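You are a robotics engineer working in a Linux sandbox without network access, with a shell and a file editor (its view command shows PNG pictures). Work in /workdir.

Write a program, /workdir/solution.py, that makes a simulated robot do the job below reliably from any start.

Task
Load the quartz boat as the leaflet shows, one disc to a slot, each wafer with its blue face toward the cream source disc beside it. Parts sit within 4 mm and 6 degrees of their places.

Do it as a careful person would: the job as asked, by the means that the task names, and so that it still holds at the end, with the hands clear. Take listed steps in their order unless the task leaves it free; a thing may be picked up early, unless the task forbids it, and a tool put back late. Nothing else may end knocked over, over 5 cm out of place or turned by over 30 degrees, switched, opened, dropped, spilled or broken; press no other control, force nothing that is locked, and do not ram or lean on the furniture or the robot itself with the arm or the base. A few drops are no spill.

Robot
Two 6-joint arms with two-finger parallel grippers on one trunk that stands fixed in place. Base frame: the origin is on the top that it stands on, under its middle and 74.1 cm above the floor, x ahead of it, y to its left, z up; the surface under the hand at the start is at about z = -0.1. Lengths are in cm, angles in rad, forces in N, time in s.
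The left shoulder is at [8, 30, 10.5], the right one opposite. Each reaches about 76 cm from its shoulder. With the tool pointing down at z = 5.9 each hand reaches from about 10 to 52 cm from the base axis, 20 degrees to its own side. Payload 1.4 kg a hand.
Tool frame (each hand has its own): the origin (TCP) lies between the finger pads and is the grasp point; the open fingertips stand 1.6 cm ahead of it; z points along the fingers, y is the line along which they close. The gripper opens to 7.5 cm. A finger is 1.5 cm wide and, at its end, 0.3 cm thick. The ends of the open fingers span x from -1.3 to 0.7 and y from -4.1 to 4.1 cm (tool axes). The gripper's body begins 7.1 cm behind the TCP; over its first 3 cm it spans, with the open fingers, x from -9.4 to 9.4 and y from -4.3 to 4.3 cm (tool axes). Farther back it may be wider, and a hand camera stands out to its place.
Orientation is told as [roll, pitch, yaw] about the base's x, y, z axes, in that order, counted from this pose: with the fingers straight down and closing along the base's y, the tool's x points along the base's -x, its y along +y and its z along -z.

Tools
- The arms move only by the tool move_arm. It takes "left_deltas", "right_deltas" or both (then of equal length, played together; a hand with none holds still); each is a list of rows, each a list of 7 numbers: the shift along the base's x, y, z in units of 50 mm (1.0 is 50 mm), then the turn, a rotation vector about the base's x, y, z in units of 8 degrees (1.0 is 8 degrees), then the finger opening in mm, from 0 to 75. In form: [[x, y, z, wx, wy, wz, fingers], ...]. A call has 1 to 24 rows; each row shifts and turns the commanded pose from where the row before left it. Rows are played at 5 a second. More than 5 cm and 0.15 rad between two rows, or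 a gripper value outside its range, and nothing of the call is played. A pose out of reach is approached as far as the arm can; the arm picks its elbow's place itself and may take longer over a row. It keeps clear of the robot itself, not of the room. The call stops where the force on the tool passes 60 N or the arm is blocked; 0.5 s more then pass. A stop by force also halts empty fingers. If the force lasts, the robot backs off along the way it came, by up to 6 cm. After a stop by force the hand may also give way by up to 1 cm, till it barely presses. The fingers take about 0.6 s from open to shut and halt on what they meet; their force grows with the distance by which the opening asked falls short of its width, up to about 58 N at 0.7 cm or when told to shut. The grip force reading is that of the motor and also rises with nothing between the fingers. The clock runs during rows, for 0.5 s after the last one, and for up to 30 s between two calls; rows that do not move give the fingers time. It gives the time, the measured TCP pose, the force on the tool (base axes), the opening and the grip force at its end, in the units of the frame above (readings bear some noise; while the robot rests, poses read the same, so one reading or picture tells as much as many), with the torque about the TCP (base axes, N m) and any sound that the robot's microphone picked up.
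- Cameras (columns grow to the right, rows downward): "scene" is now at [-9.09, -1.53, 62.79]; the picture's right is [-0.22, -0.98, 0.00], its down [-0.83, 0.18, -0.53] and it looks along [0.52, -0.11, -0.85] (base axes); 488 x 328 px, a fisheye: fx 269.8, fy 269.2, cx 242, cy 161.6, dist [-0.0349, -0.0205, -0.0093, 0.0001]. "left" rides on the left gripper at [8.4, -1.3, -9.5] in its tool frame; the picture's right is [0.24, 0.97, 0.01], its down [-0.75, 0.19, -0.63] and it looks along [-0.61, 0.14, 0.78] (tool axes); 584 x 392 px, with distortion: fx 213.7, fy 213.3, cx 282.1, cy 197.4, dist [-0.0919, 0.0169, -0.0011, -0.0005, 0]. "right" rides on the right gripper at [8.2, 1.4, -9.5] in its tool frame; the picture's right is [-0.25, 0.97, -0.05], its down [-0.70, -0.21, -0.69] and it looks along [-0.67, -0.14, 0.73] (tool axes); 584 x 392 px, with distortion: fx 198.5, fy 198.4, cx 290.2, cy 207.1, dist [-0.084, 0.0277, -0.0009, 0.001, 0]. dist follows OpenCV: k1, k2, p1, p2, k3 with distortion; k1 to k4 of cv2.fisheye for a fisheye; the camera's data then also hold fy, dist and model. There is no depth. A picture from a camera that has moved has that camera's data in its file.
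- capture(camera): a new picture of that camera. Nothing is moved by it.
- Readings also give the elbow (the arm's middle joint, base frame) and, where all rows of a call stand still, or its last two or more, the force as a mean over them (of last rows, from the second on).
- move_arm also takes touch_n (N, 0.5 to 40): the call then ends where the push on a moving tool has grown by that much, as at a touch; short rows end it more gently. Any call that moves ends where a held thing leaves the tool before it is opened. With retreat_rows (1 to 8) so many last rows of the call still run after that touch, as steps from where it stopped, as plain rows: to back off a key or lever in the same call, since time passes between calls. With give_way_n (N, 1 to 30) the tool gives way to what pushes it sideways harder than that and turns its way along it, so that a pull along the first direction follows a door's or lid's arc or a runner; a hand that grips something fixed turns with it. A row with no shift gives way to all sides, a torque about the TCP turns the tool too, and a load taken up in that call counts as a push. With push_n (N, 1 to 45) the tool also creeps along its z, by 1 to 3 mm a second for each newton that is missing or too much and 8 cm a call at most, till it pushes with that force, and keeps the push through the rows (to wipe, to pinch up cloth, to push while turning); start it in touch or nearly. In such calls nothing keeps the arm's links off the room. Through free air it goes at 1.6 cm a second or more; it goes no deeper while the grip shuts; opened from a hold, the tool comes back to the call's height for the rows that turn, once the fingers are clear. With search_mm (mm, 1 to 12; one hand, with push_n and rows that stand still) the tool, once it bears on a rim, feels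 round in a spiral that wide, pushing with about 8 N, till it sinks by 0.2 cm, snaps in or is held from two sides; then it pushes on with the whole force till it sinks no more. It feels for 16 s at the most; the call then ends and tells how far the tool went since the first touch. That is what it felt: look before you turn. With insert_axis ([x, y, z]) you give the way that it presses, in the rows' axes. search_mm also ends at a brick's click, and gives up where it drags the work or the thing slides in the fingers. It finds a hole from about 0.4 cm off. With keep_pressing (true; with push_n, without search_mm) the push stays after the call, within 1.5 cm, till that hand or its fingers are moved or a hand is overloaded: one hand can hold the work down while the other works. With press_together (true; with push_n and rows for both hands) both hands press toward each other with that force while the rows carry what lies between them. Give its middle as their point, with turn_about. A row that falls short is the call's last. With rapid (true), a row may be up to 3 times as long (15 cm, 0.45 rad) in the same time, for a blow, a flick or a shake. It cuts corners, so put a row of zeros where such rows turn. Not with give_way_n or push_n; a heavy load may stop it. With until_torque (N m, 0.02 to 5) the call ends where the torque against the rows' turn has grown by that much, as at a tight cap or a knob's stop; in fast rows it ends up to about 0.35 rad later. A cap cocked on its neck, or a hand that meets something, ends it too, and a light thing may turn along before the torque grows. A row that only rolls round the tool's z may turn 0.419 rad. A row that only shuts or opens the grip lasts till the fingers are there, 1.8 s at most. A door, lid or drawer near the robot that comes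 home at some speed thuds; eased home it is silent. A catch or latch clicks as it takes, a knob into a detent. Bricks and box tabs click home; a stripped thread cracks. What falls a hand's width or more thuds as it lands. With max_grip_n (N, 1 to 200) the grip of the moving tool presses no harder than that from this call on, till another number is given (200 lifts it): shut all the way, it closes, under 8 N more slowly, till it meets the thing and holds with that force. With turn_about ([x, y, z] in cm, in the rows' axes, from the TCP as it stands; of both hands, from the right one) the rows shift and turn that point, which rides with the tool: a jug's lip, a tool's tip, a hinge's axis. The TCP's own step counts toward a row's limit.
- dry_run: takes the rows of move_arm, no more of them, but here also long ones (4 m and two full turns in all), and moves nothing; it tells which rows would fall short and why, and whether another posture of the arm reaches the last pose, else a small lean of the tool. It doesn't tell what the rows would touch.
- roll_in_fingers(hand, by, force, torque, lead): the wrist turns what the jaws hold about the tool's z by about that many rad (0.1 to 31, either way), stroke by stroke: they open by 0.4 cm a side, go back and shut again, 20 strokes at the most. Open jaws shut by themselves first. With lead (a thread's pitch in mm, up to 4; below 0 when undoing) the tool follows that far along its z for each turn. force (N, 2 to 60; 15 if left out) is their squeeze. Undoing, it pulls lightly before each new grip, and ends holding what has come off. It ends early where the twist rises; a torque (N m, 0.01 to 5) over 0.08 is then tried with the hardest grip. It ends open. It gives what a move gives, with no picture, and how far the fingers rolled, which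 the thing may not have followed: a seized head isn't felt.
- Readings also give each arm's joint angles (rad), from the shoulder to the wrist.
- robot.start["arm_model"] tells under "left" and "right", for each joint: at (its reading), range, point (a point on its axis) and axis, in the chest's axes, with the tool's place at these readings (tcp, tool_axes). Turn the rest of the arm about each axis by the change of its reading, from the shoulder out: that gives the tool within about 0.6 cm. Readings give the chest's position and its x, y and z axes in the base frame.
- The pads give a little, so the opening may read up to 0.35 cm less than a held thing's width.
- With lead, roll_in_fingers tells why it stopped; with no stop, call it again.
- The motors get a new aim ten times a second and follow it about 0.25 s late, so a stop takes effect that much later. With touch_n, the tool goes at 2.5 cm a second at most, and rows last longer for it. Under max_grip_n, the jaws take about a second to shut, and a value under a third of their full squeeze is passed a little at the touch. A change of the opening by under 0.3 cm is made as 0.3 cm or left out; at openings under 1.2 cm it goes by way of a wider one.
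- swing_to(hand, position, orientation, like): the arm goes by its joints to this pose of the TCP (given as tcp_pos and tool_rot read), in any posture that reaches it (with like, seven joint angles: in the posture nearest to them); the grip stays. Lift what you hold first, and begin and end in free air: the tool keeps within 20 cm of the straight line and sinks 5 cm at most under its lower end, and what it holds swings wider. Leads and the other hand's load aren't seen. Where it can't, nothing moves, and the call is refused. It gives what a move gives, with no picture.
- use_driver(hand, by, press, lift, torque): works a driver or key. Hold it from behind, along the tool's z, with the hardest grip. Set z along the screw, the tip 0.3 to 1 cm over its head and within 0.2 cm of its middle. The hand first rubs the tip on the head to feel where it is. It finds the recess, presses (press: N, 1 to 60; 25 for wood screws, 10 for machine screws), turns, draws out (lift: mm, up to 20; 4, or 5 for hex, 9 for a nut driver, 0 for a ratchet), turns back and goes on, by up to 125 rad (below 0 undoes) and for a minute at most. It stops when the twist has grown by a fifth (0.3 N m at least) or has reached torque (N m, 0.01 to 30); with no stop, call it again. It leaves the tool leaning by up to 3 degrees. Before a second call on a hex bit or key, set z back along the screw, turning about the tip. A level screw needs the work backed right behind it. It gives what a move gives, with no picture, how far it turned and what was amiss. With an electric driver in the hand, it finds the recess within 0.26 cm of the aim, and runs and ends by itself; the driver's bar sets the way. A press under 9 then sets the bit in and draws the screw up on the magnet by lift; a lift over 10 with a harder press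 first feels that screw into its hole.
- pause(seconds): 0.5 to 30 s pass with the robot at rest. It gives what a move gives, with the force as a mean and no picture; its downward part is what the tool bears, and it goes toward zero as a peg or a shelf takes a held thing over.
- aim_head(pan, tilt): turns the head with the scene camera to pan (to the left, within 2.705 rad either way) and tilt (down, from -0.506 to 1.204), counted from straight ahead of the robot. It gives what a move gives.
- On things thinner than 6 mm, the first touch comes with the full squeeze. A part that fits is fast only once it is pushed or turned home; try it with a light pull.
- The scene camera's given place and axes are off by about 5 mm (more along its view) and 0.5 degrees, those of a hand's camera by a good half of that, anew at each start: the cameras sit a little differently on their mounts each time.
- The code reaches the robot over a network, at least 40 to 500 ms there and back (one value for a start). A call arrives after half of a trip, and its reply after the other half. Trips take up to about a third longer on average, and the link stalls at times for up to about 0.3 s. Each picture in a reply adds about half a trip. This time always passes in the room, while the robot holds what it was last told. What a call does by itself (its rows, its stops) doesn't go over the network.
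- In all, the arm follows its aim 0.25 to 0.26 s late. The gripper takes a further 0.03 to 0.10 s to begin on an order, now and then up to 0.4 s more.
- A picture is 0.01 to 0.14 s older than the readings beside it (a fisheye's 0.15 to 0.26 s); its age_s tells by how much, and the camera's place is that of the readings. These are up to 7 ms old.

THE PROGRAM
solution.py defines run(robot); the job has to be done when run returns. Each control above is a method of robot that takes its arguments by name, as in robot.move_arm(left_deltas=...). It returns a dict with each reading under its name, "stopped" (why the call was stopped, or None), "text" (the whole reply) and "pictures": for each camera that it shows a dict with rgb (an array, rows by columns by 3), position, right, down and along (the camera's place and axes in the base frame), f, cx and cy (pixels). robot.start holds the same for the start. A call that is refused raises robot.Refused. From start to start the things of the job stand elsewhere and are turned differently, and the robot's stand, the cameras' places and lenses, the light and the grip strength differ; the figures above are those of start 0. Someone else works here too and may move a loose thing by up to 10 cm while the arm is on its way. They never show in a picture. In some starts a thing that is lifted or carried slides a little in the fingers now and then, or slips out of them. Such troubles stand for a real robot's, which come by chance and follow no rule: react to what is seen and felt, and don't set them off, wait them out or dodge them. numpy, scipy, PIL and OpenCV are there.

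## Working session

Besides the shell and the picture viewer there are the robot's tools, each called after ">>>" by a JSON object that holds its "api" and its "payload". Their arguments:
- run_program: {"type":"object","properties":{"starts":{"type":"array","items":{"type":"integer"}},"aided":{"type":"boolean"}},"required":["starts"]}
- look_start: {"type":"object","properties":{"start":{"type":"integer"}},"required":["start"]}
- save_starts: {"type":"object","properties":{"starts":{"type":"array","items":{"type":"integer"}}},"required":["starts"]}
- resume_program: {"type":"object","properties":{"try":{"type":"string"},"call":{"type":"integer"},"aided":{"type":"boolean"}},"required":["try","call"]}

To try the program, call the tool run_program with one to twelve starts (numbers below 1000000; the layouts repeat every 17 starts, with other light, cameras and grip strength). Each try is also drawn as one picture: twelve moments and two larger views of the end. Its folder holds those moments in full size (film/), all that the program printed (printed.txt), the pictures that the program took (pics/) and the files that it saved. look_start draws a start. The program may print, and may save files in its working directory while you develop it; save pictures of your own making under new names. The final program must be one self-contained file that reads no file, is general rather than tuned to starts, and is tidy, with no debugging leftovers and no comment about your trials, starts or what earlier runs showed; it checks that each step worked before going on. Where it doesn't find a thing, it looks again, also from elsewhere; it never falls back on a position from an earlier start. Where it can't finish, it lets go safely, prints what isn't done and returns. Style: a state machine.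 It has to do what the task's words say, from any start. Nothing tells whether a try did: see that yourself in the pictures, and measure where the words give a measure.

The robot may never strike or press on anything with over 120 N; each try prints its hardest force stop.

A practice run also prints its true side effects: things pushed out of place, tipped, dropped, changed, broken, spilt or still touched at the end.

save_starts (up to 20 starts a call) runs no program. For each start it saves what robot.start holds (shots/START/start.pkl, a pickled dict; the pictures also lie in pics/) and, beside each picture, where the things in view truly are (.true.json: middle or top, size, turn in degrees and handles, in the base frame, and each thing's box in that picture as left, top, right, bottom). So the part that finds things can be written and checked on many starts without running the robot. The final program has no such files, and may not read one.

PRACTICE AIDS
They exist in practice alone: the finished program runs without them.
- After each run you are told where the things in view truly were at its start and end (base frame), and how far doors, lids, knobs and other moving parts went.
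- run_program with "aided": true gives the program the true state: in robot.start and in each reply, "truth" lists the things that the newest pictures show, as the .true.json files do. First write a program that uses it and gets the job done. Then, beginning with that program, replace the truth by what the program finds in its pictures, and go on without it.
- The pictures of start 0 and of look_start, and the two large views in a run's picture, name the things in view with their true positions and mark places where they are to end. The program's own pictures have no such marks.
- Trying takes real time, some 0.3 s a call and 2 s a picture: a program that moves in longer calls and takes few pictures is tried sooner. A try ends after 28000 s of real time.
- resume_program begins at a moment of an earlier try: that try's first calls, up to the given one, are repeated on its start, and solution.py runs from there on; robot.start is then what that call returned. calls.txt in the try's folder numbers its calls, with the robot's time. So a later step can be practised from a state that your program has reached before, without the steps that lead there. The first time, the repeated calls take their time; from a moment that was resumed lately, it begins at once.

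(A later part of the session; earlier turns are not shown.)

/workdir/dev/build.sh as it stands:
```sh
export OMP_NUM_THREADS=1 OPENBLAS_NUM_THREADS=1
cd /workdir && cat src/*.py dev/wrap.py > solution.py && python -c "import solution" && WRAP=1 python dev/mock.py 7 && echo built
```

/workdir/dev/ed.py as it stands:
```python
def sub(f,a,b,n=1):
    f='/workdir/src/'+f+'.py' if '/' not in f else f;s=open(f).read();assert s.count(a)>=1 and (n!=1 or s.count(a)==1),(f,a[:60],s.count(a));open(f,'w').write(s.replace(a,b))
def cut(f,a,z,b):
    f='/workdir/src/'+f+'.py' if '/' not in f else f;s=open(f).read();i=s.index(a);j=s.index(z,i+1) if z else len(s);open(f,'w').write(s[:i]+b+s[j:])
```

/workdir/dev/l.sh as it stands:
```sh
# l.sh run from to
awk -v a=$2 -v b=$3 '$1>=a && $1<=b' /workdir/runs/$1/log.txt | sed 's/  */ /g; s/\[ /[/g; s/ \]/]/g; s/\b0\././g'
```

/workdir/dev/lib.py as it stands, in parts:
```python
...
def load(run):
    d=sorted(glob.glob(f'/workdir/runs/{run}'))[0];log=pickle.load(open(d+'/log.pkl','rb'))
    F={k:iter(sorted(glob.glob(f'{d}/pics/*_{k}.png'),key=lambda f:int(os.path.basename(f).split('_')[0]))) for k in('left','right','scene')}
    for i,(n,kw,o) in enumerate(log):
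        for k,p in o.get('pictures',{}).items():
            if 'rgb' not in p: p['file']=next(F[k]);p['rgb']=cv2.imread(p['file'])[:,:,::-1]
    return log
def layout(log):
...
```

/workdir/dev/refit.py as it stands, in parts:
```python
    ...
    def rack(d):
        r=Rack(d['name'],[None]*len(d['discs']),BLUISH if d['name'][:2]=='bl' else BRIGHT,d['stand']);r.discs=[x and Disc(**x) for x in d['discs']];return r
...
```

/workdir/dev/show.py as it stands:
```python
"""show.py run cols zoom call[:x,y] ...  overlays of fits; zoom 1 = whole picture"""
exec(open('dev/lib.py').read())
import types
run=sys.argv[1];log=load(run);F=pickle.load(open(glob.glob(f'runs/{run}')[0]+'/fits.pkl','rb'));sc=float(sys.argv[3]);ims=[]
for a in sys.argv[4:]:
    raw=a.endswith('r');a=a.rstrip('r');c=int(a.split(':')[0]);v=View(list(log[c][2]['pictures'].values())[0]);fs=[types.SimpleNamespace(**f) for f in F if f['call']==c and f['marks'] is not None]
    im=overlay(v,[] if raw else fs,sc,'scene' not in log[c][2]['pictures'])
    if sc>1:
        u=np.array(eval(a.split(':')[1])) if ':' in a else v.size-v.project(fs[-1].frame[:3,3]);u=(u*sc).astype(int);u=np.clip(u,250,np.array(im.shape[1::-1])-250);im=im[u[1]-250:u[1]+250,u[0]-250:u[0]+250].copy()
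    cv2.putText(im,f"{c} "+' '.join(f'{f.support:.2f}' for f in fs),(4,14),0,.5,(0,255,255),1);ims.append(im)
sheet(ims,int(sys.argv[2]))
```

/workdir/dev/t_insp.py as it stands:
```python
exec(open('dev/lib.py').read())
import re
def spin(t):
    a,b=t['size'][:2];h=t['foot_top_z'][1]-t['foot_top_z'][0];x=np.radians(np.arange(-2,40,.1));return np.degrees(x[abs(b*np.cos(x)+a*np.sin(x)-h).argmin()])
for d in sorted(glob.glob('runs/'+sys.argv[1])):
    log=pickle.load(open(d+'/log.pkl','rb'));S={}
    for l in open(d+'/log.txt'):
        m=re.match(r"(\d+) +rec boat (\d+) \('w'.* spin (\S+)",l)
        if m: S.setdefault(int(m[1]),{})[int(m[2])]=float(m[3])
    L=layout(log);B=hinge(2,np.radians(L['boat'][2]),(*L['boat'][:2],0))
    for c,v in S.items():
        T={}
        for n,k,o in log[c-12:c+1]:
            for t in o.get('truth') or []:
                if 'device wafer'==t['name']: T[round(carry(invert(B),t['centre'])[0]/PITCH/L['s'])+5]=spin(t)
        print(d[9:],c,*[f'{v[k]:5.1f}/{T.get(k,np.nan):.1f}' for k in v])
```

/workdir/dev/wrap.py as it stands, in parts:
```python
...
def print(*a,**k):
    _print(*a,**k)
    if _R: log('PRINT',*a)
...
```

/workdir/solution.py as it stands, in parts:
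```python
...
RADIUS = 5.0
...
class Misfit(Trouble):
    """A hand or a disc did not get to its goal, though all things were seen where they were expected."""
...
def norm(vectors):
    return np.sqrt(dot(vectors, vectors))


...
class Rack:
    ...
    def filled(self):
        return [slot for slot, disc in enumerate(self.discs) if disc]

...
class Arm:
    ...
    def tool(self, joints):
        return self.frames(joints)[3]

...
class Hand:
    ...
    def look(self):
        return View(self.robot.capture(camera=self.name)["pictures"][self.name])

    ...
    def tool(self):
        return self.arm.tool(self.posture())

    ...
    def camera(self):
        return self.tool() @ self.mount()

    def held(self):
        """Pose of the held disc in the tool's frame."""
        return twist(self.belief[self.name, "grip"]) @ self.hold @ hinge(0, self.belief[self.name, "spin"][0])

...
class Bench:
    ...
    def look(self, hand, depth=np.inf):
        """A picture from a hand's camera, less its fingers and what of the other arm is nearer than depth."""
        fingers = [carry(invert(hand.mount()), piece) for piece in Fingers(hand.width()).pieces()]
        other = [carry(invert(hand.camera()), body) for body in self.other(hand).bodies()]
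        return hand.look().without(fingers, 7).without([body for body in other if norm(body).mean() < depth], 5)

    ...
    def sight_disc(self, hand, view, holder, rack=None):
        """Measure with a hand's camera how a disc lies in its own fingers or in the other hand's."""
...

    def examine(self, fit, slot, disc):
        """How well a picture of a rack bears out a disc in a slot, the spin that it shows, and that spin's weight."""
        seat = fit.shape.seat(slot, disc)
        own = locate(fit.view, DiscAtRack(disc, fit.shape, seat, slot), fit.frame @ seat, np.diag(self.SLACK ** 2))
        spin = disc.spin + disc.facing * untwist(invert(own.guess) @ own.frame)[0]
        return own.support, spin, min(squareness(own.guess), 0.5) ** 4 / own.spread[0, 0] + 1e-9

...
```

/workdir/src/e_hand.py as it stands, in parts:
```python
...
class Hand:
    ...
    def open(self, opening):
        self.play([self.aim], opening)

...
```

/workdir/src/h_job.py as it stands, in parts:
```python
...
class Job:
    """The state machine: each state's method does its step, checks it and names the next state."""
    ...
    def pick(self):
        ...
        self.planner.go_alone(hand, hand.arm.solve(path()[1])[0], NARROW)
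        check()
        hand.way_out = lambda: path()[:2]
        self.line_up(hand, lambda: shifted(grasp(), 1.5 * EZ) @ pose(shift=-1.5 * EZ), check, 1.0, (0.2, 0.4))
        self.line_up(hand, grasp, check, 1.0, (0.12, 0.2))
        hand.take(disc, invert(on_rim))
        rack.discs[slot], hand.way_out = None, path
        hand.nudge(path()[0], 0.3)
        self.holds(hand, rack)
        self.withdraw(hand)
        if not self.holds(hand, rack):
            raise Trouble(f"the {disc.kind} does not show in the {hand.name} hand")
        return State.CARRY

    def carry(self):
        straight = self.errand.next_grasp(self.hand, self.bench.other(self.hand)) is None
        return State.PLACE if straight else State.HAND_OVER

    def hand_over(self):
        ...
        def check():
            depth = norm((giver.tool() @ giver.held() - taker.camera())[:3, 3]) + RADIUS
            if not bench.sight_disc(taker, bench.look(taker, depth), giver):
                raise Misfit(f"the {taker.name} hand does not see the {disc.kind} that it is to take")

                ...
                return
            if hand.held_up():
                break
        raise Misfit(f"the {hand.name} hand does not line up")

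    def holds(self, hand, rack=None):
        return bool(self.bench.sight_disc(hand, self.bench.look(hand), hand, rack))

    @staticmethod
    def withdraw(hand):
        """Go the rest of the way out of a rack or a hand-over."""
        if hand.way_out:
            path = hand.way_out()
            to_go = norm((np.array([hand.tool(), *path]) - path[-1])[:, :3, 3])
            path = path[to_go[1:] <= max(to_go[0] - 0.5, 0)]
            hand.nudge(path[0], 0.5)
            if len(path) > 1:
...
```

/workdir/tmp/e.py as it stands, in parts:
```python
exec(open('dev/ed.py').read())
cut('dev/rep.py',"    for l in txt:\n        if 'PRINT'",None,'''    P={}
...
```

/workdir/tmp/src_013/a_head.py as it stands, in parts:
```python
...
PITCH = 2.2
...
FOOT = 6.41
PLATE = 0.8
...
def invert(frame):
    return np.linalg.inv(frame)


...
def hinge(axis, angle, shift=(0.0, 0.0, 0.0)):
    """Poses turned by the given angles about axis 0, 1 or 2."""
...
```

>>> {"api": "run_program", "payload": {"starts": [34,35,36,37], "aided": true}}

```text
start 34: the program ran to its end; ended at 1367 s after 781 calls; force stops 0; side effects: none; picture: runs/015_start34/film.png
truly, at the start (base frame, cm): carbide baffle middle [40.7, -38.0, 5.9], turned 48.0 degrees; device wafer middle [27.1, 18.6, 5.8], turned -1.0 degrees; source disc middle [39.2, -36.6, 5.9], turned 48.0 degrees; device wafer middle [27.1, 20.7, 5.8], turned -1.0 degrees; device wafer middle [27.2, 22.8, 5.8], turned -1.0 degrees; source disc middle [37.6, -35.2, 5.9], turned 48.0 degrees; device wafer middle [27.2, 24.8, 5.8], turned -1.0 degrees; device wafer middle [27.3, 26.9, 5.8], turned -1.0 degrees; source disc middle [36.0, -33.8, 5.9], turned 48.0 degrees; device wafer middle [27.3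, 29.0, 5.8], turned -1.0 degrees; carbide baffle middle [34.5, -32.4, 5.9], turned 48.0 degrees; transfer cassette middle [37.6, -35.2, 2.3], turned -42.0 degrees; transfer cassette middle [27.2, 23.8, 2.3], turned -91.0 degrees; quartz boat middle [36.6, -7.4, 3.0], turned -79.0 degrees; leaflet middle [62.8, -12.9, 12.8], turned -80.0 degrees; swab tub middle [60.4, 57.4, 6.4], turned -137.0 degrees
truly, at the end (base frame, cm): carbide baffle middle [34.4, 4.5, 6.7], turned 11.0 degrees; device wafer middle [38.0, -14.1, 6.6], turned -169.0 degrees; source disc middle [36.4, -5.9, 6.7], turned 11.0 degrees; device wafer middle [37.2, -9.9, 6.6], turned 11.0 degrees; device wafer middle [36.0, -3.7, 6.6], turned 11.0 degrees; source disc middle [35.2, 0.3, 6.7], turned -169.0 degrees; device wafer middle [36.8, -7.9, 6.6], turned -169.0 degrees; device wafer middle [34.8, 2.4, 6.6], turned 11.0 degrees; source disc middle [37.6, -12.0, 6.7], turned -169.0 degrees; device wafer middle [35.6, -1.7, 6.6], turned -169.0 degrees; carbide baffle middle [38.4, -16.1, 6.7], turned -167.0 degrees; transfer cassette middle [37.6, -35.2, 2.3], turned -42.0 degrees; transfer cassette middle [27.2, 23.8, 2.3], turned -91.0 degrees
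Setback in HAND_OVER: the right hand has missed the wafer
Setback in HAND_OVER: the right hand has missed the wafer
Setback in HAND_OVER: the right hand has missed the wafer
The boat is loaded as the leaflet shows.

start 35: the program ran to its end; ended at 1216 s after 687 calls; force stops 0; side effects: none; picture: runs/015_start35/film.png
truly, at the start (base frame, cm): carbide baffle middle [38.0, -56.4, 5.2], turned 45.0 degrees; device wafer middle [20.6, 2.2, 5.1], turned 48.0 degrees; source disc middle [36.5, -54.9, 5.2], turned 44.0 degrees; device wafer middle [19.0, 3.6, 5.1], turned 48.0 degrees; device wafer middle [17.4, 5.0, 5.1], turned 48.0 degrees; source disc middle [35.0, -53.3, 5.2], turned 45.0 degrees; device wafer middle [15.8, 6.5, 5.1], turned 48.0 degrees; device wafer middle [14.2, 7.9, 5.1], turned 48.0 degrees; source disc middle [33.5, -51.8, 5.2], turned 45.0 degrees; device wafer middle [12.6, 9.3, 5.1], turned 48.0 degrees; carbide baffle middle [32.0, -50.3, 5.2], turned 44.0 degrees; swab tub middle [34.8, 47.1, 5.5], turned -69.0 degrees; transfer cassette middle [35.0, -53.3, 1.5], turned -45.0 degrees; transfer cassette middle [16.6, 5.7, 1.5], turned -42.0 degrees
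truly, at the end (base frame, cm): carbide baffle middle [39.1, -29.3, 6.0], turned -150.0 degrees; device wafer middle [32.6, -18.1, 5.9], turned 30.0 degrees; source disc middle [36.9, -25.5, 6.0], turned -150.0 degrees; device wafer middle [29.4, -12.5, 5.9], turned 30.0 degrees; device wafer middle [35.8, -23.6, 5.9], turned 30.0 degrees; source disc middle [33.7, -19.9, 6.0], turned -149.0 degrees; device wafer middle [34.8, -21.8, 5.9], turned -150.0 degrees; device wafer middle [38.0, -27.4, 5.9], turned -149.0 degrees; source disc middle [30.5, -14.4, 6.0], turned -150.0 degrees; device wafer middle [31.5, -16.2, 5.9], turned -150.0 degrees; carbide baffle middle [28.3, -10.7, 6.0], turned -150.0 degrees; swab tub middle [34.8, 47.1, 5.5], turned -69.0 degrees; quartz boat middle [34.5, -21.3, 2.3], turned -60.0 degrees
The boat is loaded as the leaflet shows.

start 36: the program ran to its end; ended at 1298 s after 665 calls; force stops 0; side effects: none; picture: runs/015_start36/film.png
truly, at the start (base frame, cm): carbide baffle middle [27.0, -21.5, 5.8], turned -32.0 degrees; device wafer middle [36.5, 33.4, 5.7], turned -48.0 degrees; source disc middle [28.1, -19.7, 5.8], turned -32.0 degrees; device wafer middle [38.1, 34.9, 5.7], turned -48.0 degrees; device wafer middle [39.7, 36.4, 5.7], turned -48.0 degrees; source disc middle [29.3, -17.8, 5.8], turned -32.0 degrees; device wafer middle [41.4, 37.9, 5.7], turned -48.0 degrees; device wafer middle [43.0, 39.4, 5.7], turned -48.0 degrees; source disc middle [30.4, -16.0, 5.8], turned -32.0 degrees; device wafer middle [44.6, 40.8, 5.7], turned -48.0 degrees; carbide baffle middle [31.6, -14.1, 5.8], turned -32.0 degrees; transfer cassette middle [40.6, 37.2, 2.0], turned -138.0 degrees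; transfer cassette middle [29.3, -17.8, 2.0], turned -122.0 degrees; quartz boat middle [34.5, 8.3, 2.8], turned -105.0 degrees; wafer carrier middle [51.6, -52.6, 0.2], turned -102.0 degrees; leaflet middle [59.7, -8.2, 12.9], turned -109.0 degrees
truly, at the end (base frame, cm): carbide baffle middle [32.1, -0.7, 6.6], turned 163.0 degrees; device wafer middle [34.4, 7.8, 6.5], turned 165.0 degrees; source disc middle [34.9, 9.9, 6.7], turned -15.0 degrees; device wafer middle [33.8, 5.7, 6.5], turned -15.0 degrees; device wafer middle [32.7, 1.4, 6.5], turned 165.0 degrees; source disc middle [33.3, 3.6, 6.6], turned -15.0 degrees; device wafer middle [36.1, 14.1, 6.5], turned 165.0 degrees; device wafer middle [35.5, 12.0, 6.5], turned -15.0 degrees; source disc middle [36.6, 16.3, 6.6], turned -15.0 degrees; device wafer middle [37.2, 18.4, 6.5], turned -15.0 degrees; carbide baffle middle [37.8, 20.6, 6.6], turned -15.0 degrees
Setback in INSPECT: a disc does not stand as the leaflet shows
The boat is loaded as the leaflet shows.

start 37: the program ran to its end; ended at 1359 s after 660 calls; force stops 0; side effects: none; picture: runs/015_start37/film.png
truly, at the start (base frame, cm): carbide baffle middle [23.5, -10.4, 5.4], turned 32.0 degrees; device wafer middle [21.3, 40.1, 5.3], turned 26.0 degrees; source disc middle [22.4, -8.7, 5.4], turned 32.0 degrees; device wafer middle [20.4, 42.0, 5.3], turned 26.0 degrees; device wafer middle [19.5, 43.9, 5.3], turned 26.0 degrees; source disc middle [21.3, -6.9, 5.4], turned 32.0 degrees; device wafer middle [18.5, 45.7, 5.3], turned 26.0 degrees; device wafer middle [17.6, 47.6, 5.3], turned 26.0 degrees; source disc middle [20.2, -5.1, 5.4], turned 32.0 degrees; device wafer middle [16.7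, 49.5, 5.3], turned 26.0 degrees; carbide baffle middle [19.1, -3.3, 5.4], turned 32.0 degrees; transfer cassette middle [19.0, 44.8, 1.7], turned -64.0 degrees; transfer cassette middle [21.3, -6.9, 1.7], turned -58.0 degrees; cleanroom wipe middle [36.0, -61.1, 11.4], its own corners [[41.5, -51.9, 11.4], [27.2, -55.6, 11.4], [30.6, -70.0, 11.4], [44.7, -66.1, 11.9]], 100% lying open; wafer carrier middle [73.5, -27.9, 0.1], turned -76.0 degrees; swab tub middle [52.5, 86.2, 6.2], turned -57.0 degrees
truly, at the end (base frame, cm): carbide baffle middle [33.1, 10.4, 6.2], turned 11.0 degrees; device wafer middle [31.5, 18.7, 6.0], turned -169.0 degrees; source disc middle [32.3, 14.6, 6.2], turned 12.0 degrees; device wafer middle [30.2, 24.9, 6.0], turned -169.0 degrees; device wafer middle [30.6, 22.8, 6.0], turned 11.0 degrees; source disc middle [29.8, 26.9, 6.2], turned 11.0 degrees; device wafer middle [29.4, 29.0, 6.0], turned 11.0 degrees; device wafer middle [31.9, 16.7, 6.0], turned 11.0 degrees; source disc middle [31.0, 20.8, 6.2], turned 11.0 degrees; device wafer middle [32.7, 12.5, 6.0], turned -169.0 degrees; carbide baffle middle [29.0, 31.0, 6.2], turned 11.0 degrees; quartz boat middle [31.3, 19.2, 2.5], turned -79.0 degrees
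The boat is loaded as the leaflet shows.
```

```bash
cd /workdir && export OMP_NUM_THREADS=1 OPENBLAS_NUM_THREADS=1 && python dev/rep.py '015*'; python dev/t_insp.py '015*'; c=$(grep -m1 'has missed' runs/015_start34/log.txt | cut -d' ' -f1); sh dev/l.sh 015_start34 $((c-14)) $c
```

```text
015_start34 OK err [0.11 0.03 0.03] tilt 1 spin [1, 0, 0, 1, -1, 0] racktilt 0 lag (0.68, 4, 747) F 9 calls 782
   low: plac.own.D .58@757 plac.oth.D .52@758,.56@762 hand.oth.D .00@317,.00@470,.00@534 | jumps: 586.oth.D
    HAND_OVER: the right hand has missed th 318 471 535
015_start35 OK err [0.1  0.07 0.03] tilt 1 spin [1, 1, 3, 1, 1, 0] racktilt 0 lag (0.56, 1, 582) F 9 calls 688
   low: pick.own .56@490,.58@488,.59@445 plac.own.D .57@555,.59@475 | jumps: 596.oth.D 600.oth.D 609.oth.D 620.oth.D
015_start36 OK err [0.16 0.06 0.09] tilt 0 spin [1, 1, 1, 1, 1, 1] racktilt 0 lag (0.8, 5, 635) F 10 calls 666
   low:  | jumps: 218.oth.D 394.oth.D
    INSPECT: a disc does not stand as the l 522
015_start37 OK err [0.09 0.11 0.07] tilt 0 spin [0, 0, 0, 1, 0, 0] racktilt 0 lag (0.86, 5, 628) F 13 calls 661
   low: hand.oth.D .59@235 | jumps: 450.oth.D
start34 672  -0.9/0.6  -0.4/0.0  -0.3/0.0  -0.1/0.6   0.7/-0.6  -0.2/0.0
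start34 779  -1.4/0.6   0.1/0.0   0.2/0.0   0.5/0.6   0.6/-0.6  -0.9/0.0
start35 576  -0.8/1.2   1.0/1.8   0.6/3.0   0.8/0.6  -2.4/0.6  -0.9/0.0
start35 685  -1.7/1.2   0.8/1.2   3.5/3.0   0.9/0.6   1.0/0.6  -1.4/0.0
start36 522  -5.0/5.4   0.9/0.6   1.0/0.6  -0.2/0.6  -0.1/0.6   0.4/0.6
start36 570   0.1/0.6   1.3/0.6   1.2/0.6  -0.4/0.6   0.9/0.6  -0.5/0.6
start36 664  -0.3/0.6   1.4/0.6   0.5/0.6  -0.3/0.6   0.5/0.6  -0.8/0.6
start37 560  -0.5/0.0  -0.7/0.0   0.2/0.0  -0.8/1.2  -0.1/0.0  -0.7/0.0
start37 659  -0.1/0.0  -0.6/0.0  -0.0/0.0  -0.4/1.2   0.4/0.0  -1.1/0.0
304 fit l wafer 57 .73 m 42 chi .3 [.03 .02 .03 .01 .06 -.01] sd [3.2 .1 .2]
305 r off [.12 2.56] [.03 -.38 -.01 -.22 .12 2.54] lag .24 F 3
306 r off [.46 .1] [.67 -.33 -.25 -.07 -.41 -.05] lag .38 F 2
307 r off [.09 .17] [.03 .29 .25 .12 .08 -.11] lag .23 F 2
308 fit r wafer 88 .92 m 79 chi 1.4 [.07 .13 -.35 .2 .16 -.02] sd [3.23 .02 .09]
308 r off [.11 .2] [.22 .22 -.01 .16 -.09 -.1] lag .23 F 2
308 r off [.12 2.91] [.22 .22 -.01 .18 -.1 2.9] lag .23 F 2
309 r off [.09 .24] [.45 .06 -.09 -.12 -.06 .21] lag .38 F 4
310 r off [.24 .03] [-.36 -.12 .26 -.03 .21 .02] lag .31 F 2
312 fit r wafer 95 .85 m 80 chi 1.0 [-.02 .21 -.01 .07 .1 -.15] sd [3.25 .02 .09]
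312 r off [.18 .15] [-.25 .02 .45 .13 .15 -.08] lag .26 F 1
313 r off [.24 .03] [.52 .12 -.32 -. -.21 .02] lag .23 F 2
314 r off [.08 .06] [-.13 -.23 -.03 -.04 .07 .03] lag .26 F 3
315 fit r wafer 96 .86 m 81 chi 1.1 [-.05 .16 -.11 .04 .11 -.27] sd [3.26 .02 .07]
315 r off [.04 .04] [-.01 -.18 -.06 .02 .04 -.03] lag .26 F 3
317 fit r wafer 0 .00 m -inf chi .0 [. . -. . -. .] sd [3.18 .31 .3]
317 fit r wafer 0 .00 m -inf chi .0 [. . -. . -. .] sd [3.18 .31 .3]
317 fit r wafer 0 .00 m -inf chi .0 [. . -. . -. .] sd [4.69 .5 .45]
318 PRINT Setback in HAND_OVER: the right hand has missed the wafer
318 == RECOVER
```

```bash
cd /workdir && export OMP_NUM_THREADS=1 OPENBLAS_NUM_THREADS=1 && sh dev/l.sh 015_start36 205 242 | grep -v 'fit . boat' | cut -c1-120; cat > dev/t_spinhist.py <<'E'
exec(open('dev/lib.py').read())
def spin(t):
    a,b=t['size'][:2];h=t['foot_top_z'][1]-t['foot_top_z'][0];x=np.radians(np.arange(-2,40,.1));return np.degrees(x[abs(b*np.cos(x)+a*np.sin(x)-h).argmin()])
log=pickle.load(open(glob.glob('runs/'+sys.argv[1])[0]+'/log.pkl','rb'));L=layout(log);B=hinge(2,np.radians(L['boat'][2]),(*L['boat'][:2],L['z']+L['s']*(FOOT+PLATE)));last=None
for c,(n,k,o) in enumerate(log):
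    for t in o.get('truth') or []:
        p=carry(invert(B),t['centre'])
        if 'device wafer'==t['name'] and abs(p[1])<3 and round(p[0]/PITCH/L['s'])+5==int(sys.argv[2]):
            v=(round(spin(t),1),round(p[2],1))
            if v!=last: print(c,*v,p[:2].round(2),end=' | ')
            last=v
E
python dev/t_spinhist.py 015_start36 1; echo; python dev/t_spinhist.py 015_start35 4; echo; python dev/t_spinhist.py 013_start36 6;  echo; python dev/t_spinhist.py 013_start62 9
```

```text
205 fit l wafer 66 .79 m 52 chi .4 [.02 .11 .09 -.01 .04 -.02] sd [3.18 .15 .18]
208 fit l wafer 76 .90 m 69 chi .4 [. -.03 -.02 .01 -.05 .09] sd [3.19 .13 .16]
208 grip [-.08 -.02 -.01 -.01 -.01 -.02] w .04 28.4
208 == CARRY
208 grip [-.08 -.02 -.01 -.01 -.01 -.02] w .04 28.4
208 == PLACE left 78 ('white cassette', 0) -> 1
212 fit l wafer 73 .86 m 60 chi 1.6 [.03 .18 -.44 .02 .04 .03] sd [3.2 .13 .17]
213 fit r wafer 109 .98 m 105 chi 1.3 [.13 .03 .03 -.04 -.08 .1] sd [1.2 .01 .01]
214 l off [.33 1.54] [.41 -.52 -.23 .43 -.3 1.46] lag .40 F 2
215 l off [.12 .1] [-.27 .03 .02 .08 .11 .05] lag .34 F 5
216 l off [.05 .03] [-.07 -.07 .17 .02 .04 -.01] lag .31 F 2
217 fit l wafer 55 .70 m 38 chi .8 [.03 -.04 .26 -. .07 .03] sd [2.62 .12 .14]
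218 fit r wafer 45 .80 m 34 chi 1.4 [.7 -.01 .02 -.01 .05 -.08] sd [1.22 .01 .02]
218 fit r wafer 52 .93 m 45 chi 1.8 [4.91 -.06 .1 -.01 .05 -.08] sd [1.45 .01 .02]
218 l off [.05 .41] [-.07 5.04 .47 .23 .02 -.04] lag .31 F 2
219 l off [.05 .08] [.15 .12 .16 -. -.03 -.08] lag .33 F 3
220 fit l wafer 60 .77 m 43 chi 1.8 [.08 .19 .44 .01 .28 -.04] sd [2.74 .11 .16]
221 fit r wafer 52 .95 m 49 chi .6 [.62 -.01 -.01 . -.02 -.02] sd [1.1 .01 .02]
221 l off [.03 .12] [.28 .85 .31 . .01 -.09] lag .33 F 3
221 l off [.03 .95] [.28 .85 .31 .43 .01 .82] lag .33 F 3
222 l off [.03 .06] [.37 .15 -.07 .03 -.01 .04] lag .34 F 1
223 fit l wafer 46 .62 m 26 chi 1.6 [.08 .38 -.02 .01 .14 -.2] sd [2.57 .11 .16]
224 fit r wafer 45 .92 m 41 chi .8 [.3 -.04 .02 -. -.02 .04] sd [.92 .01 .02]
224 l off [.04 .14] [.48 .59 -.13 .06 .01 .1] lag .34 F 1
224 l off [.04 .63] [.48 .59 -.13 .26 .01 .55] lag .34 F 1
225 l off [.04 .04] [.04 -.07 .21 -.01 .03 .04] lag .36 F 1
226 fit l wafer 41 .71 m 27 chi 1.5 [.05 .25 .02 .01 .06 -.24] sd [2.5 .12 .16]
227 fit r wafer 40 .91 m 36 chi .3 [.27 -.01 .02 . .01 .01] sd [.84 .01 .02]
227 l off [.03 .05] [.15 .28 .13 .02 .02 .04] lag .36 F 1
233 exam .72/1.1
233 leans [nan .4 -.4 nan nan .5 nan nan -.3 nan nan]
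233 == CHOOSE
233 == PICK left 78 ('white cassette', 1) -> 4
236 fit l white cassette 131 .81 m 103 chi 1.7 [-.17 -.1 .11 -.03 -.13 -.12]
236 fit l white cassette 124 .77 m 94 chi 1.3 [-.12 -.1 .21 -.03 -.16 -.1]
236 l off [.16 3.77] [.25 9.91 -.02 3.1 -.15 1.45] lag .45 F 1
237 l off [.02 .03] [.2 .39 .08 -.01 -.01 -.01] lag .47 F 1
238 fit l white cassette 180 .78 m 137 chi 1.6 [-.06 -.09 -.25 .09 .1 -.04]
238 fit l white cassette 180 .78 m 139 chi .9 [-.08 -.1 -.28 .09 .1 -.05]
238 l off [.13 .14] [.28 .42 .29 -.09 -.1 .09] lag .47 F 1
238 l off [.15 2.98] [.28 .42 .29 .68 -.13 2.88] lag .47 F 1
239 l off [.06 .02] [-.09 -.05 .03 .02 .05 .01] lag .53 F 2
240 fit l white cassette 172 .72 m 122 chi 1.0 [-.05 -.03 -.1 .03 .04 -.05]
240 fit l white cassette 171 .72 m 122 chi .8 [-.06 -.04 -.1 .03 .05 -.05]
240 l off [.03 .08] [-.03 -.02 .11 -. .02 .08] lag .53 F 2
209 0.6 12.2 [-9.4   0.15] | 210 0.6 12.1 [-9.1  -0.18] | 211 0.0 12.1 [-9.2  -0.21] | 214 0.0 2.9 [-9.08 -0.28] | 215 0.6 1.5 [-8.87  0.09] | 219 4.2 1.4 [-8.84 -0.01] | 222 4.8 0.6 [-8.84 -0.01] | 225 5.4 0.0 [-8.84 -0.01] | 228 5.4 -0.2 [-8.84 -0.01] | 532 5.4 2.7 [-8.8   0.21] | 534 1.2 5.8 [-8.74  0.02] | 535 8.7 11.9 [-8.89 -0.23] | 537 0.6 12.1 [-9.08 -0.28] | 542 0.0 3.0 [-8.98 -0.25] | 543 0.0 1.3 [-8.91 -0.13] | 546 0.6 0.4 [-8.81 -0.1 ] | 549 1.2 0.0 [-8.77  0.12] | 550 0.6 -0.2 [-8.84 -0.01] | 
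540 0.6 12.3 [-2.15 -0.05] | 544 0.0 3.3 [-1.97 -0.15] | 545 0.0 1.5 [-2.18  0.09] | 546 0.6 1.5 [-2.23  0.  ] | 547 0.0 1.5 [-2.1   0.04] | 550 0.0 1.6 [-2.15 -0.05] | 553 0.0 0.7 [-2.23  0.  ] | 554 0.6 0.6 [-2.23  0.  ] | 557 0.6 0.1 [-2.15 -0.05] | 560 3.0 -0.1 [-2.06 -0.1 ] | 
303 -2.0 27.8 [1.74 1.48] | 390 -2.0 16.3 [2.03 1.15] | 398 -2.0 16.2 [2.03 1.15] | 405 21.6 26.5 [ 3.11 -2.5 ] | 411 0.6 2.9 [2.26 0.28] | 412 0.0 1.4 [2.07 0.23] | 415 0.0 0.4 [2.1  0.13] | 416 0.6 0.2 [2.12 0.03] | 420 0.6 0.5 [2.12 0.03] | 423 0.6 0.4 [ 2.08 -0.19] | 424 0.0 0.4 [ 2.08 -0.19] | 425 0.6 0.2 [ 2.08 -0.19] | 428 0.0 0.1 [ 2.18 -0.16] | 431 4.2 -0.2 [2.12 0.03] | 454 -1.7 16.4 [1.91 1.22] | 454 4.2 -0.2 [2.12 0.03] | 455 -1.7 16.4 [1.91 1.22] | 455 4.2 -0.2 [2.12 0.03] | 456 -1.7 16.4 [1.91 1.22] | 456 4.2 -0.2 [2.12 0.03] | 457 -1.7 16.4 [1.91 1.22] | 457 4.2 -0.2 [2.12 0.03] | 458 -1.7 16.4 [1.91 1.22] | 458 4.2 -0.2 [2.12 0.03] | 459 -1.7 16.4 [1.91 1.22] | 459 4.2 -0.2 [2.12 0.03] | 460 -1.7 16.4 [1.91 1.22] | 460 4.2 -0.2 [2.12 0.03] | 461 -1.7 16.4 [1.91 1.22] | 461 4.2 -0.2 [2.12 0.03] | 462 -1.7 16.4 [1.91 1.22] | 462 4.2 -0.2 [2.12 0.03] | 463 -1.7 16.4 [1.91 1.22] | 463 4.2 -0.2 [2.12 0.03] | 464 -1.7 16.4 [1.91 1.22] | 464 4.2 -0.2 [2.12 0.03] | 465 -1.7 16.4 [1.91 1.22] | 465 4.2 -0.2 [2.12 0.03] | 466 -1.7 16.4 [1.91 1.22] | 466 4.2 -0.2 [2.12 0.03] | 467 -1.7 16.4 [1.91 1.22] | 467 4.2 -0.2 [2.12 0.03] | 468 -1.7 16.4 [1.94 1.12] | 468 4.2 -0.2 [2.12 0.03] | 469 -1.7 16.4 [1.94 1.12] | 469 4.2 -0.2 [2.12 0.03] | 470 -1.7 16.4 [1.94 1.12] | 470 4.2 -0.2 [2.12 0.03] | 471 -1.1 16.4 [1.94 1.12] | 471 4.2 -0.2 [2.12 0.03] | 472 -1.1 16.4 [1.94 1.12] | 472 4.2 -0.2 [2.12 0.03] | 473 -1.1 16.4 [1.94 1.12] | 473 4.2 -0.2 [2.12 0.03] | 474 -1.1 16.4 [1.94 1.12] | 474 4.2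 -0.2 [2.12 0.03] | 528 3.5 2.7 [2.32 0.08] | 530 0.6 5.7 [2.1  0.13] | 531 10.8 11.6 [2.32 0.08] | 533 15.3 11.8 [2.32 0.08] | 537 0.6 2.8 [ 2.46 -0.08] | 538 0.0 1.5 [ 2.15 -0.06] | 539 0.0 1.4 [2.12 0.03] | 543 0.6 0.5 [2.03 0.01] | 547 0.0 0.3 [2.03 0.01] | 550 0.0 0.0 [2.12 0.03] | 551 0.6 0.0 [2.22 0.06] | 554 0.6 -0.2 [2.12 0.03] | 
292 3.7 11.4 [ 8.34 -0.59] | 296 3.7 2.4 [ 8.46 -0.3 ] | 297 4.3 1.3 [8.51 0.2 ] | 300 3.7 0.4 [8.4 0.1] | 303 4.3 -0.2 [8.5 0.1] | 540 3.7 2.6 [ 8.57 -0.21] | 542 9.8 5.8 [8.7  0.08] | 543 18.9 11.3 [ 8.46 -0.3 ] | 545 16.2 11.5 [ 8.35 -0.49] | 549 2.4 2.1 [ 8.45 -0.5 ] | 550 2.4 0.8 [ 8.48 -0.1 ] | 553 0.0 0.9 [8.7  0.08] | 554 0.6 1.2 [8.6  0.09] | 557 1.8 1.4 [ 8.49 -0.  ] | 560 2.4 0.3 [8.4 0.1] | 564 2.4 -0.1 [ 8.49 -0.  ] | 567 1.8 -0.2 [8.5 0.1] | 
```

```bash
cd /workdir && export OMP_NUM_THREADS=1 OPENBLAS_NUM_THREADS=1 && rm -f tmp/a.png && python dev/show.py 015_start36 3 4 218r 218 224
```

```text
(no output)
```

View /workdir/tmp/a.png

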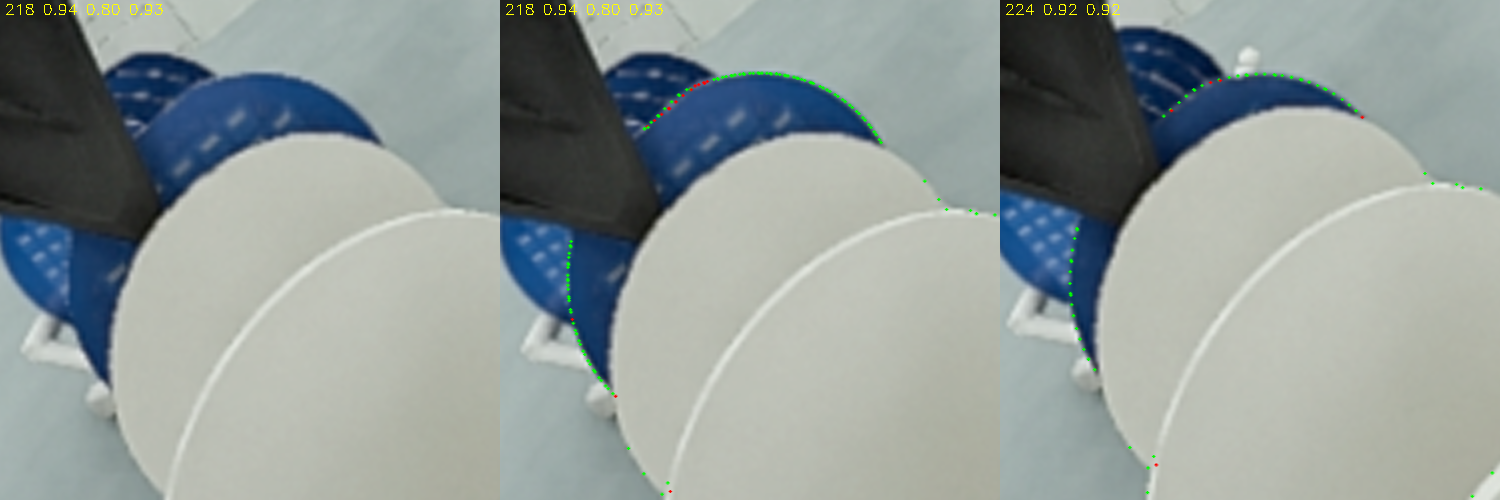

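```bash
cd /workdir && export OMP_NUM_THREADS=1 OPENBLAS_NUM_THREADS=1 && python - <<'E'
exec(open('dev/ed.py').read())
sub('h_job','''            depth = norm((giver.tool() @ giver.held() - taker.camera())[:3, 3]) + RADIUS
            if not bench.sight_disc(taker, bench.look(taker, depth), giver):''','''            if not bench.sees_disc(taker, giver):''')
cut('h_job','    def holds(self','    @staticmethod','')
s=open('src/h_job.py').read().replace('self.holds(','bench.holds(').replace('sightings += bench.holds','sightings += self.bench.holds');open('src/h_job.py','w').write(s)
sub('f_bench','''    def examine(self''','''    def sees_disc(self, hand, holder, rack=None):
        """Whether a new picture from a hand's camera shows the disc in the holder's fingers."""
        depth = norm((holder.tool() @ holder.held() - hand.camera())[:3, 3]) + RADIUS
        return bool(self.sight_disc(hand, self.look(hand, depth), holder, rack))

    def holds(self, hand, rack=None):
        return self.sees_disc(hand, hand, rack)

    def examine(self''')
E
cat > dev/inject.py <<'E'

# ---- fault injection: the belief is shifted as if the rack had been moved
_N={'pick':0,'place':0}
def _shove(s,rack,d):
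    b=s.bench;d=np.array(d)*[1,1,np.pi/180];b.belief.mean[b.belief.spans[rack.name]]+=d;b.last_seen[rack]=b.last_seen[rack]+d;log('PRINT INJECT',rack.name,d)
_pick=Job.pick;_place=Job.place
def pick(s):
    _N['pick']+=1;n=_N['pick'];r=s.source[0];y=s.bench.belief[r.name][2];ax=np.array([np.cos(y),np.sin(y),0]);ay=np.array([-np.sin(y),np.cos(y),0])
    if n==2: _shove(s,r,-7*ay+3*ax+(0,0,14))
    if n==5: _shove(s,r,2.1*ax)
    if n==7: _shove(s,r,-1.1*ax+.5*ay)
    return _pick(s)
def place(s):
    _N['place']+=1;n=_N['place'];r=s.errand.rack;y=s.bench.belief[r.name][2];ax=np.array([np.cos(y),np.sin(y),0]);ay=np.array([-np.sin(y),np.cos(y),0])
    if n==1: _shove(s,r,-2.1*ax)
    if n==5: _shove(s,r,-4*ay+5*ax+(0,0,-8))
    if len(s.bench.boat.filled())>=7: s.setbacks=max(s.setbacks,7);raise Misfit('injected')
    return _place(s)
Job.pick=pick;Job.place=place
E
sh dev/build.sh && cat dev/inject.py >> solution.py && python -c "exec(open('solution.py').read())" && grep -n 'holds(' src/*.py
```

```text
The boat is loaded as the leaflet shows.
built
src/f_bench.py:181:    def holds(self, hand, rack=None):
src/h_job.py:195:        bench.holds(hand, rack)
src/h_job.py:197:        if not bench.holds(hand, rack):
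src/h_job.py:221:        bench.holds(giver)
src/h_job.py:227:        if not bench.holds(taker):
src/h_job.py:234:        if not bench.holds(taker):
src/h_job.py:339:        if self.hand.disc and not self.still_holds(self.hand):
src/h_job.py:349:    def still_holds(self, hand):
src/h_job.py:354:            sightings += self.bench.holds(hand)
```

>>> {"api": "run_program", "payload": {"starts": [5,6,10,15], "aided": true}}

```text
start 5: the program ran to its end; ended at 1599 s after 729 calls; force stops 0; side effects: db wafer2 is still touched; picture: runs/016_start5/film.png
truly, at the start (base frame, cm): carbide baffle middle [30.1, -37.7, 5.0], turned -35.0 degrees; device wafer middle [36.8, 26.3, 4.9], turned 21.0 degrees; source disc middle [31.3, -36.0, 5.0], turned -35.0 degrees; device wafer middle [36.1, 28.3, 4.9], turned 21.0 degrees; device wafer middle [35.4, 30.2, 4.9], turned 21.0 degrees; source disc middle [32.4, -34.3, 5.0], turned -35.0 degrees; device wafer middle [34.6, 32.1, 4.9], turned 21.0 degrees; device wafer middle [33.9, 34.1, 4.9], turned 21.0 degrees; source disc middle [33.6, -32.6, 5.0], turned -35.0 degrees; device wafer middle [33.2, 36.0, 4.9], turned 21.0 degrees; carbide baffle middle [34.8, -30.9, 5.0], turned -35.0 degrees; transfer cassette middle [35.0, 31.1, 1.4], turned -69.0 degrees; transfer cassette middle [32.4, -34.3, 1.4], turned -125.0 degrees; quartz boat middle [36.3, -4.2, 2.2], turned -93.0 degrees; leaflet middle [63.1, 0.3, 11.6], turned -82.0 degrees; wafer carrier middle [65.9, -60.2, -0.2], turned -90.0 degrees
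truly, at the end (base frame, cm): carbide baffle middle [30.1, -37.7, 5.0], turned -35.0 degrees; device wafer middle [36.8, 26.3, 4.9], turned 21.0 degrees; source disc middle [36.7, 3.6, 5.8], turned -3.0 degrees; device wafer middle [38.1, -29.6, 46.3], turned -179.0 degrees; device wafer middle [36.8, 5.7, 5.7], turned -2.0 degrees; device wafer middle [36.2, -6.7, 5.7], turned -2.0 degrees; source disc middle [36.2, -8.8, 5.8], turned -2.0 degrees; transfer cassette middle [35.0, 31.1, 1.4], turned -69.0 degrees; transfer cassette middle [32.4, -34.3, 1.4], turned -125.0 degrees
Setback in PLACE: the right hand does not line up
Setback in PLACE: the boat is not where it was
Setback in PICK: the blue cassette is not where it was
Setback in PLACE: the boat is not where it was
Setback in PICK: the wafer does not show in the left hand
The wafer is no longer in the left hand.
Setback in PLACE: injected
Setback in PLACE: injected
Setback in PLACE: injected
Setback in LAY_DOWN: no free way for the right arm
Not done: slot 1 of the boat does not hold its baffle as the leaflet shows.
Not done: slot 7 of the boat does not hold its wafer as the leaflet shows.
Not done: slot 10 of the boat does not hold its wafer as the leaflet shows.
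Not done: slot 11 of the boat does not hold its baffle as the leaflet shows.

start 6: the program ran to its end; ended at 1195 s after 626 calls; force stops 0; side effects: db wafer2 is still touched; picture: runs/016_start6/film.png
truly, at the start (base frame, cm): carbide baffle middle [37.8, -37.3, 5.2], turned 12.0 degrees; device wafer middle [22.7, 24.4, 5.1], turned -34.0 degrees; source disc middle [37.4, -35.2, 5.2], turned 12.0 degrees; device wafer middle [23.9, 26.2, 5.1], turned -34.0 degrees; device wafer middle [25.1, 27.9, 5.1], turned -34.0 degrees; source disc middle [37.0, -33.1, 5.2], turned 12.0 degrees; device wafer middle [26.3, 29.7, 5.1], turned -34.0 degrees; device wafer middle [27.4, 31.4, 5.1], turned -34.0 degrees; source disc middle [36.5, -31.1, 5.2], turned 12.0 degrees; device wafer middle [28.6, 33.2, 5.1], turned -34.0 degrees; carbide baffle middle [36.1, -29.0, 5.2], turned 12.0 degrees; transfer cassette middle [37.0, -33.1, 1.6], turned -78.0 degrees; transfer cassette middle [25.6, 28.8, 1.6], turned -124.0 degrees; quartz boat middle [32.4, -3.8, 2.3], turned -95.0 degrees; leaflet middle [54.7, 1.4, 12.7], turned -90.0 degrees; wafer carrier middle [59.8, -60.9, -0.1], turned -92.0 degrees
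truly, at the end (base frame, cm): carbide baffle middle [37.8, -37.3, 5.2], turned 12.0 degrees; device wafer middle [22.7, 24.4, 5.1], turned -34.0 degrees; device wafer middle [36.0, 31.9, 46.7], turned -149.0 degrees; device wafer middle [32.2, -6.3, 5.9], turned -5.0 degrees; source disc middle [32.0, -8.4, 6.0], turned -5.0 degrees; device wafer middle [32.9, 2.1, 5.9], turned 175.0 degrees; source disc middle [33.1, 4.2, 6.0], turned 176.0 degrees; device wafer middle [31.8, -10.5, 5.9], turned 175.0 degrees; carbide baffle middle [36.1, -29.1, 5.2], turned 12.0 degrees; transfer cassette middle [37.0, -33.2, 1.6], turned -78.0 degrees; transfer cassette middle [25.6, 28.7, 1.6], turned -124.0 degrees
Setback in PLACE: the right hand does not line up
Setback in PICK: the blue cassette is not where it was
Setback in PLACE: the boat is not where it was
Setback in PLACE: injected
Setback in PLACE: injected
Setback in PLACE: injected
Setback in LAY_DOWN: no free way for the left arm
Not done: slot 1 of the boat does not hold its baffle as the leaflet shows.
Not done: slot 2 of the boat does not hold its wafer as the leaflet shows.
Not done: slot 5 of the boat does not hold its wafer as the leaflet shows.
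Not done: slot 11 of the boat does not hold its baffle as the leaflet shows.

start 10: the program ran to its end; ended at 1561 s after 678 calls; force stops 0; side effects: db wafer1 is still touched; picture: runs/016_start10/film.png
truly, at the start (base frame, cm): carbide baffle middle [30.0, -15.1, 5.7], turned 2.0 degrees; device wafer middle [42.7, 46.3, 5.6], turned 23.0 degrees; source disc middle [29.9, -13.1, 5.7], turned 2.0 degrees; device wafer middle [41.9, 48.3, 5.6], turned 23.0 degrees; device wafer middle [41.0, 50.2, 5.6], turned 23.0 degrees; source disc middle [29.9, -11.0, 5.7], turned 2.0 degrees; device wafer middle [40.2, 52.1, 5.6], turned 23.0 degrees; device wafer middle [39.4, 54.0, 5.6], turned 23.0 degrees; source disc middle [29.8, -8.9, 5.7], turned 2.0 degrees; device wafer middle [38.6, 55.9, 5.6], turned 23.0 degrees; carbide baffle middle [29.8, -6.8, 5.7], turned 2.0 degrees; transfer cassette middle [40.6, 51.2, 2.1], turned -67.0 degrees; transfer cassette middle [29.9, -11.0, 2.1], turned -88.0 degrees; wafer carrier middle [63.3, -39.5, 0.4], turned -92.0 degrees; quartz boat middle [36.4, 17.8, 2.9], turned -95.0 degrees; cleanroom wipe middle [17.9, -60.6, 11.8], its own corners [[25.8, -53.3, 11.8], [11.0, -52.8, 11.8], [10.2, -67.5, 11.8], [24.9, -67.9, 12.3]], 100% lying open
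truly, at the end (base frame, cm): carbide baffle middle [30.0, -15.1, 5.7], turned 1.0 degrees; device wafer middle [39.4, 28.6, 46.3], turned -2.0 degrees; source disc middle [36.6, 19.3, 6.5], turned 173.0 degrees; device wafer middle [36.8, 21.4, 6.4], turned -6.0 degrees; device wafer middle [37.0, 23.5, 6.4], turned 175.0 degrees; source disc middle [37.2, 25.5, 6.5], turned 174.0 degrees; device wafer middle [35.8, 11.0, 6.4], turned 175.0 degrees; device wafer middle [37.4, 27.6, 6.4], turned -5.0 degrees; source disc middle [36.1, 13.1, 6.5], turned 173.0 degrees; device wafer middle [38.6, 55.9, 5.6], turned 23.0 degrees; carbide baffle middle [29.8, -6.8, 5.7], turned 1.0 degrees; quartz boat middle [36.5, 17.8, 2.9], turned -95.0 degrees
Setback in PLACE: the left hand does not line up
Setback in PLACE: the left hand does not line up
Setback in PICK: no free way for the left arm
Setback in PLACE: the boat is not where it was
Setback in PLACE: injected
Setback in PLACE: injected
Setback in PLACE: injected
Setback in LAY_DOWN: no free way for the left arm
Not done: slot 1 of the boat does not hold its baffle as the leaflet shows.
Not done: slot 7 of the boat does not hold its wafer as the leaflet shows.
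Not done: slot 8 of the boat does not hold its wafer as the leaflet shows.
Not done: slot 11 of the boat does not hold its baffle as the leaflet shows.

start 15: the program ran to its end; ended at 1488 s after 771 calls; force stops 0; side effects: db wafer1 is still touched; picture: runs/016_start15/film.png
truly, at the start (base frame, cm): carbide baffle middle [39.9, -42.1, 6.0], turned 3.0 degrees; device wafer middle [26.8, 14.1, 5.9], turned -10.0 degrees; source disc middle [39.8, -40.0, 6.0], turned 3.0 degrees; device wafer middle [27.1, 16.2, 5.9], turned -10.0 degrees; device wafer middle [27.5, 18.3, 5.9], turned -10.0 degrees; source disc middle [39.7, -37.9, 6.0], turned 3.0 degrees; device wafer middle [27.9, 20.4, 5.9], turned -10.0 degrees; device wafer middle [28.3, 22.5, 5.9], turned -10.0 degrees; source disc middle [39.6, -35.7, 6.0], turned 3.0 degrees; device wafer middle [28.7, 24.6, 5.9], turned -10.0 degrees; carbide baffle middle [39.4, -33.6, 6.0], turned 3.0 degrees; transfer cassette middle [39.7, -37.9, 2.2], turned -87.0 degrees; transfer cassette middle [27.7, 19.3, 2.2], turned -100.0 degrees; quartz boat middle [33.5, -9.4, 3.0], turned -83.0 degrees; swab tub middle [60.4, 54.1, 6.4], turned -135.0 degrees; leaflet middle [62.6, 1.3, 13.8], turned -86.0 degrees
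truly, at the end (base frame, cm): carbide baffle middle [39.9, -42.1, 6.0], turned 3.0 degrees; device wafer middle [38.5, 29.3, 45.9], turned 1.0 degrees; source disc middle [32.7, -1.3, 6.8], turned 7.0 degrees; device wafer middle [34.4, -16.3, 6.7], turned -173.0 degrees; device wafer middle [33.7, -9.9, 6.7], turned -173.0 degrees; source disc middle [33.4, -7.8, 6.8], turned 7.0 degrees; device wafer middle [32.9, -3.5, 6.7], turned -173.0 degrees; device wafer middle [32.4, 0.8, 6.7], turned 7.0 degrees; source disc middle [34.2, -14.1, 6.8], turned 7.0 degrees; device wafer middle [28.7, 24.7, 5.9], turned -11.0 degrees; carbide baffle middle [39.4, -33.6, 6.0], turned 3.0 degrees; transfer cassette middle [39.7, -37.9, 2.2], turned -87.0 degrees; transfer cassette middle [27.8, 19.5, 2.3], turned -100.0 degrees
Setback in PLACE: the right hand does not line up
Setback in PLACE: the right hand does not line up
Setback in PICK: the blue cassette is not where it was
Setback in PLACE: the boat is not where it was
Setback in PLACE: injected
Setback in PLACE: injected
Setback in PLACE: injected
Setback in LAY_DOWN: no free way for the left arm
Not done: slot 1 of the boat does not hold its baffle as the leaflet shows.
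Not done: slot 5 of the boat does not hold its wafer as the leaflet shows.
Not done: slot 8 of the boat does not hold its wafer as the leaflet shows.
Not done: slot 11 of the boat does not hold its baffle as the leaflet shows.
```

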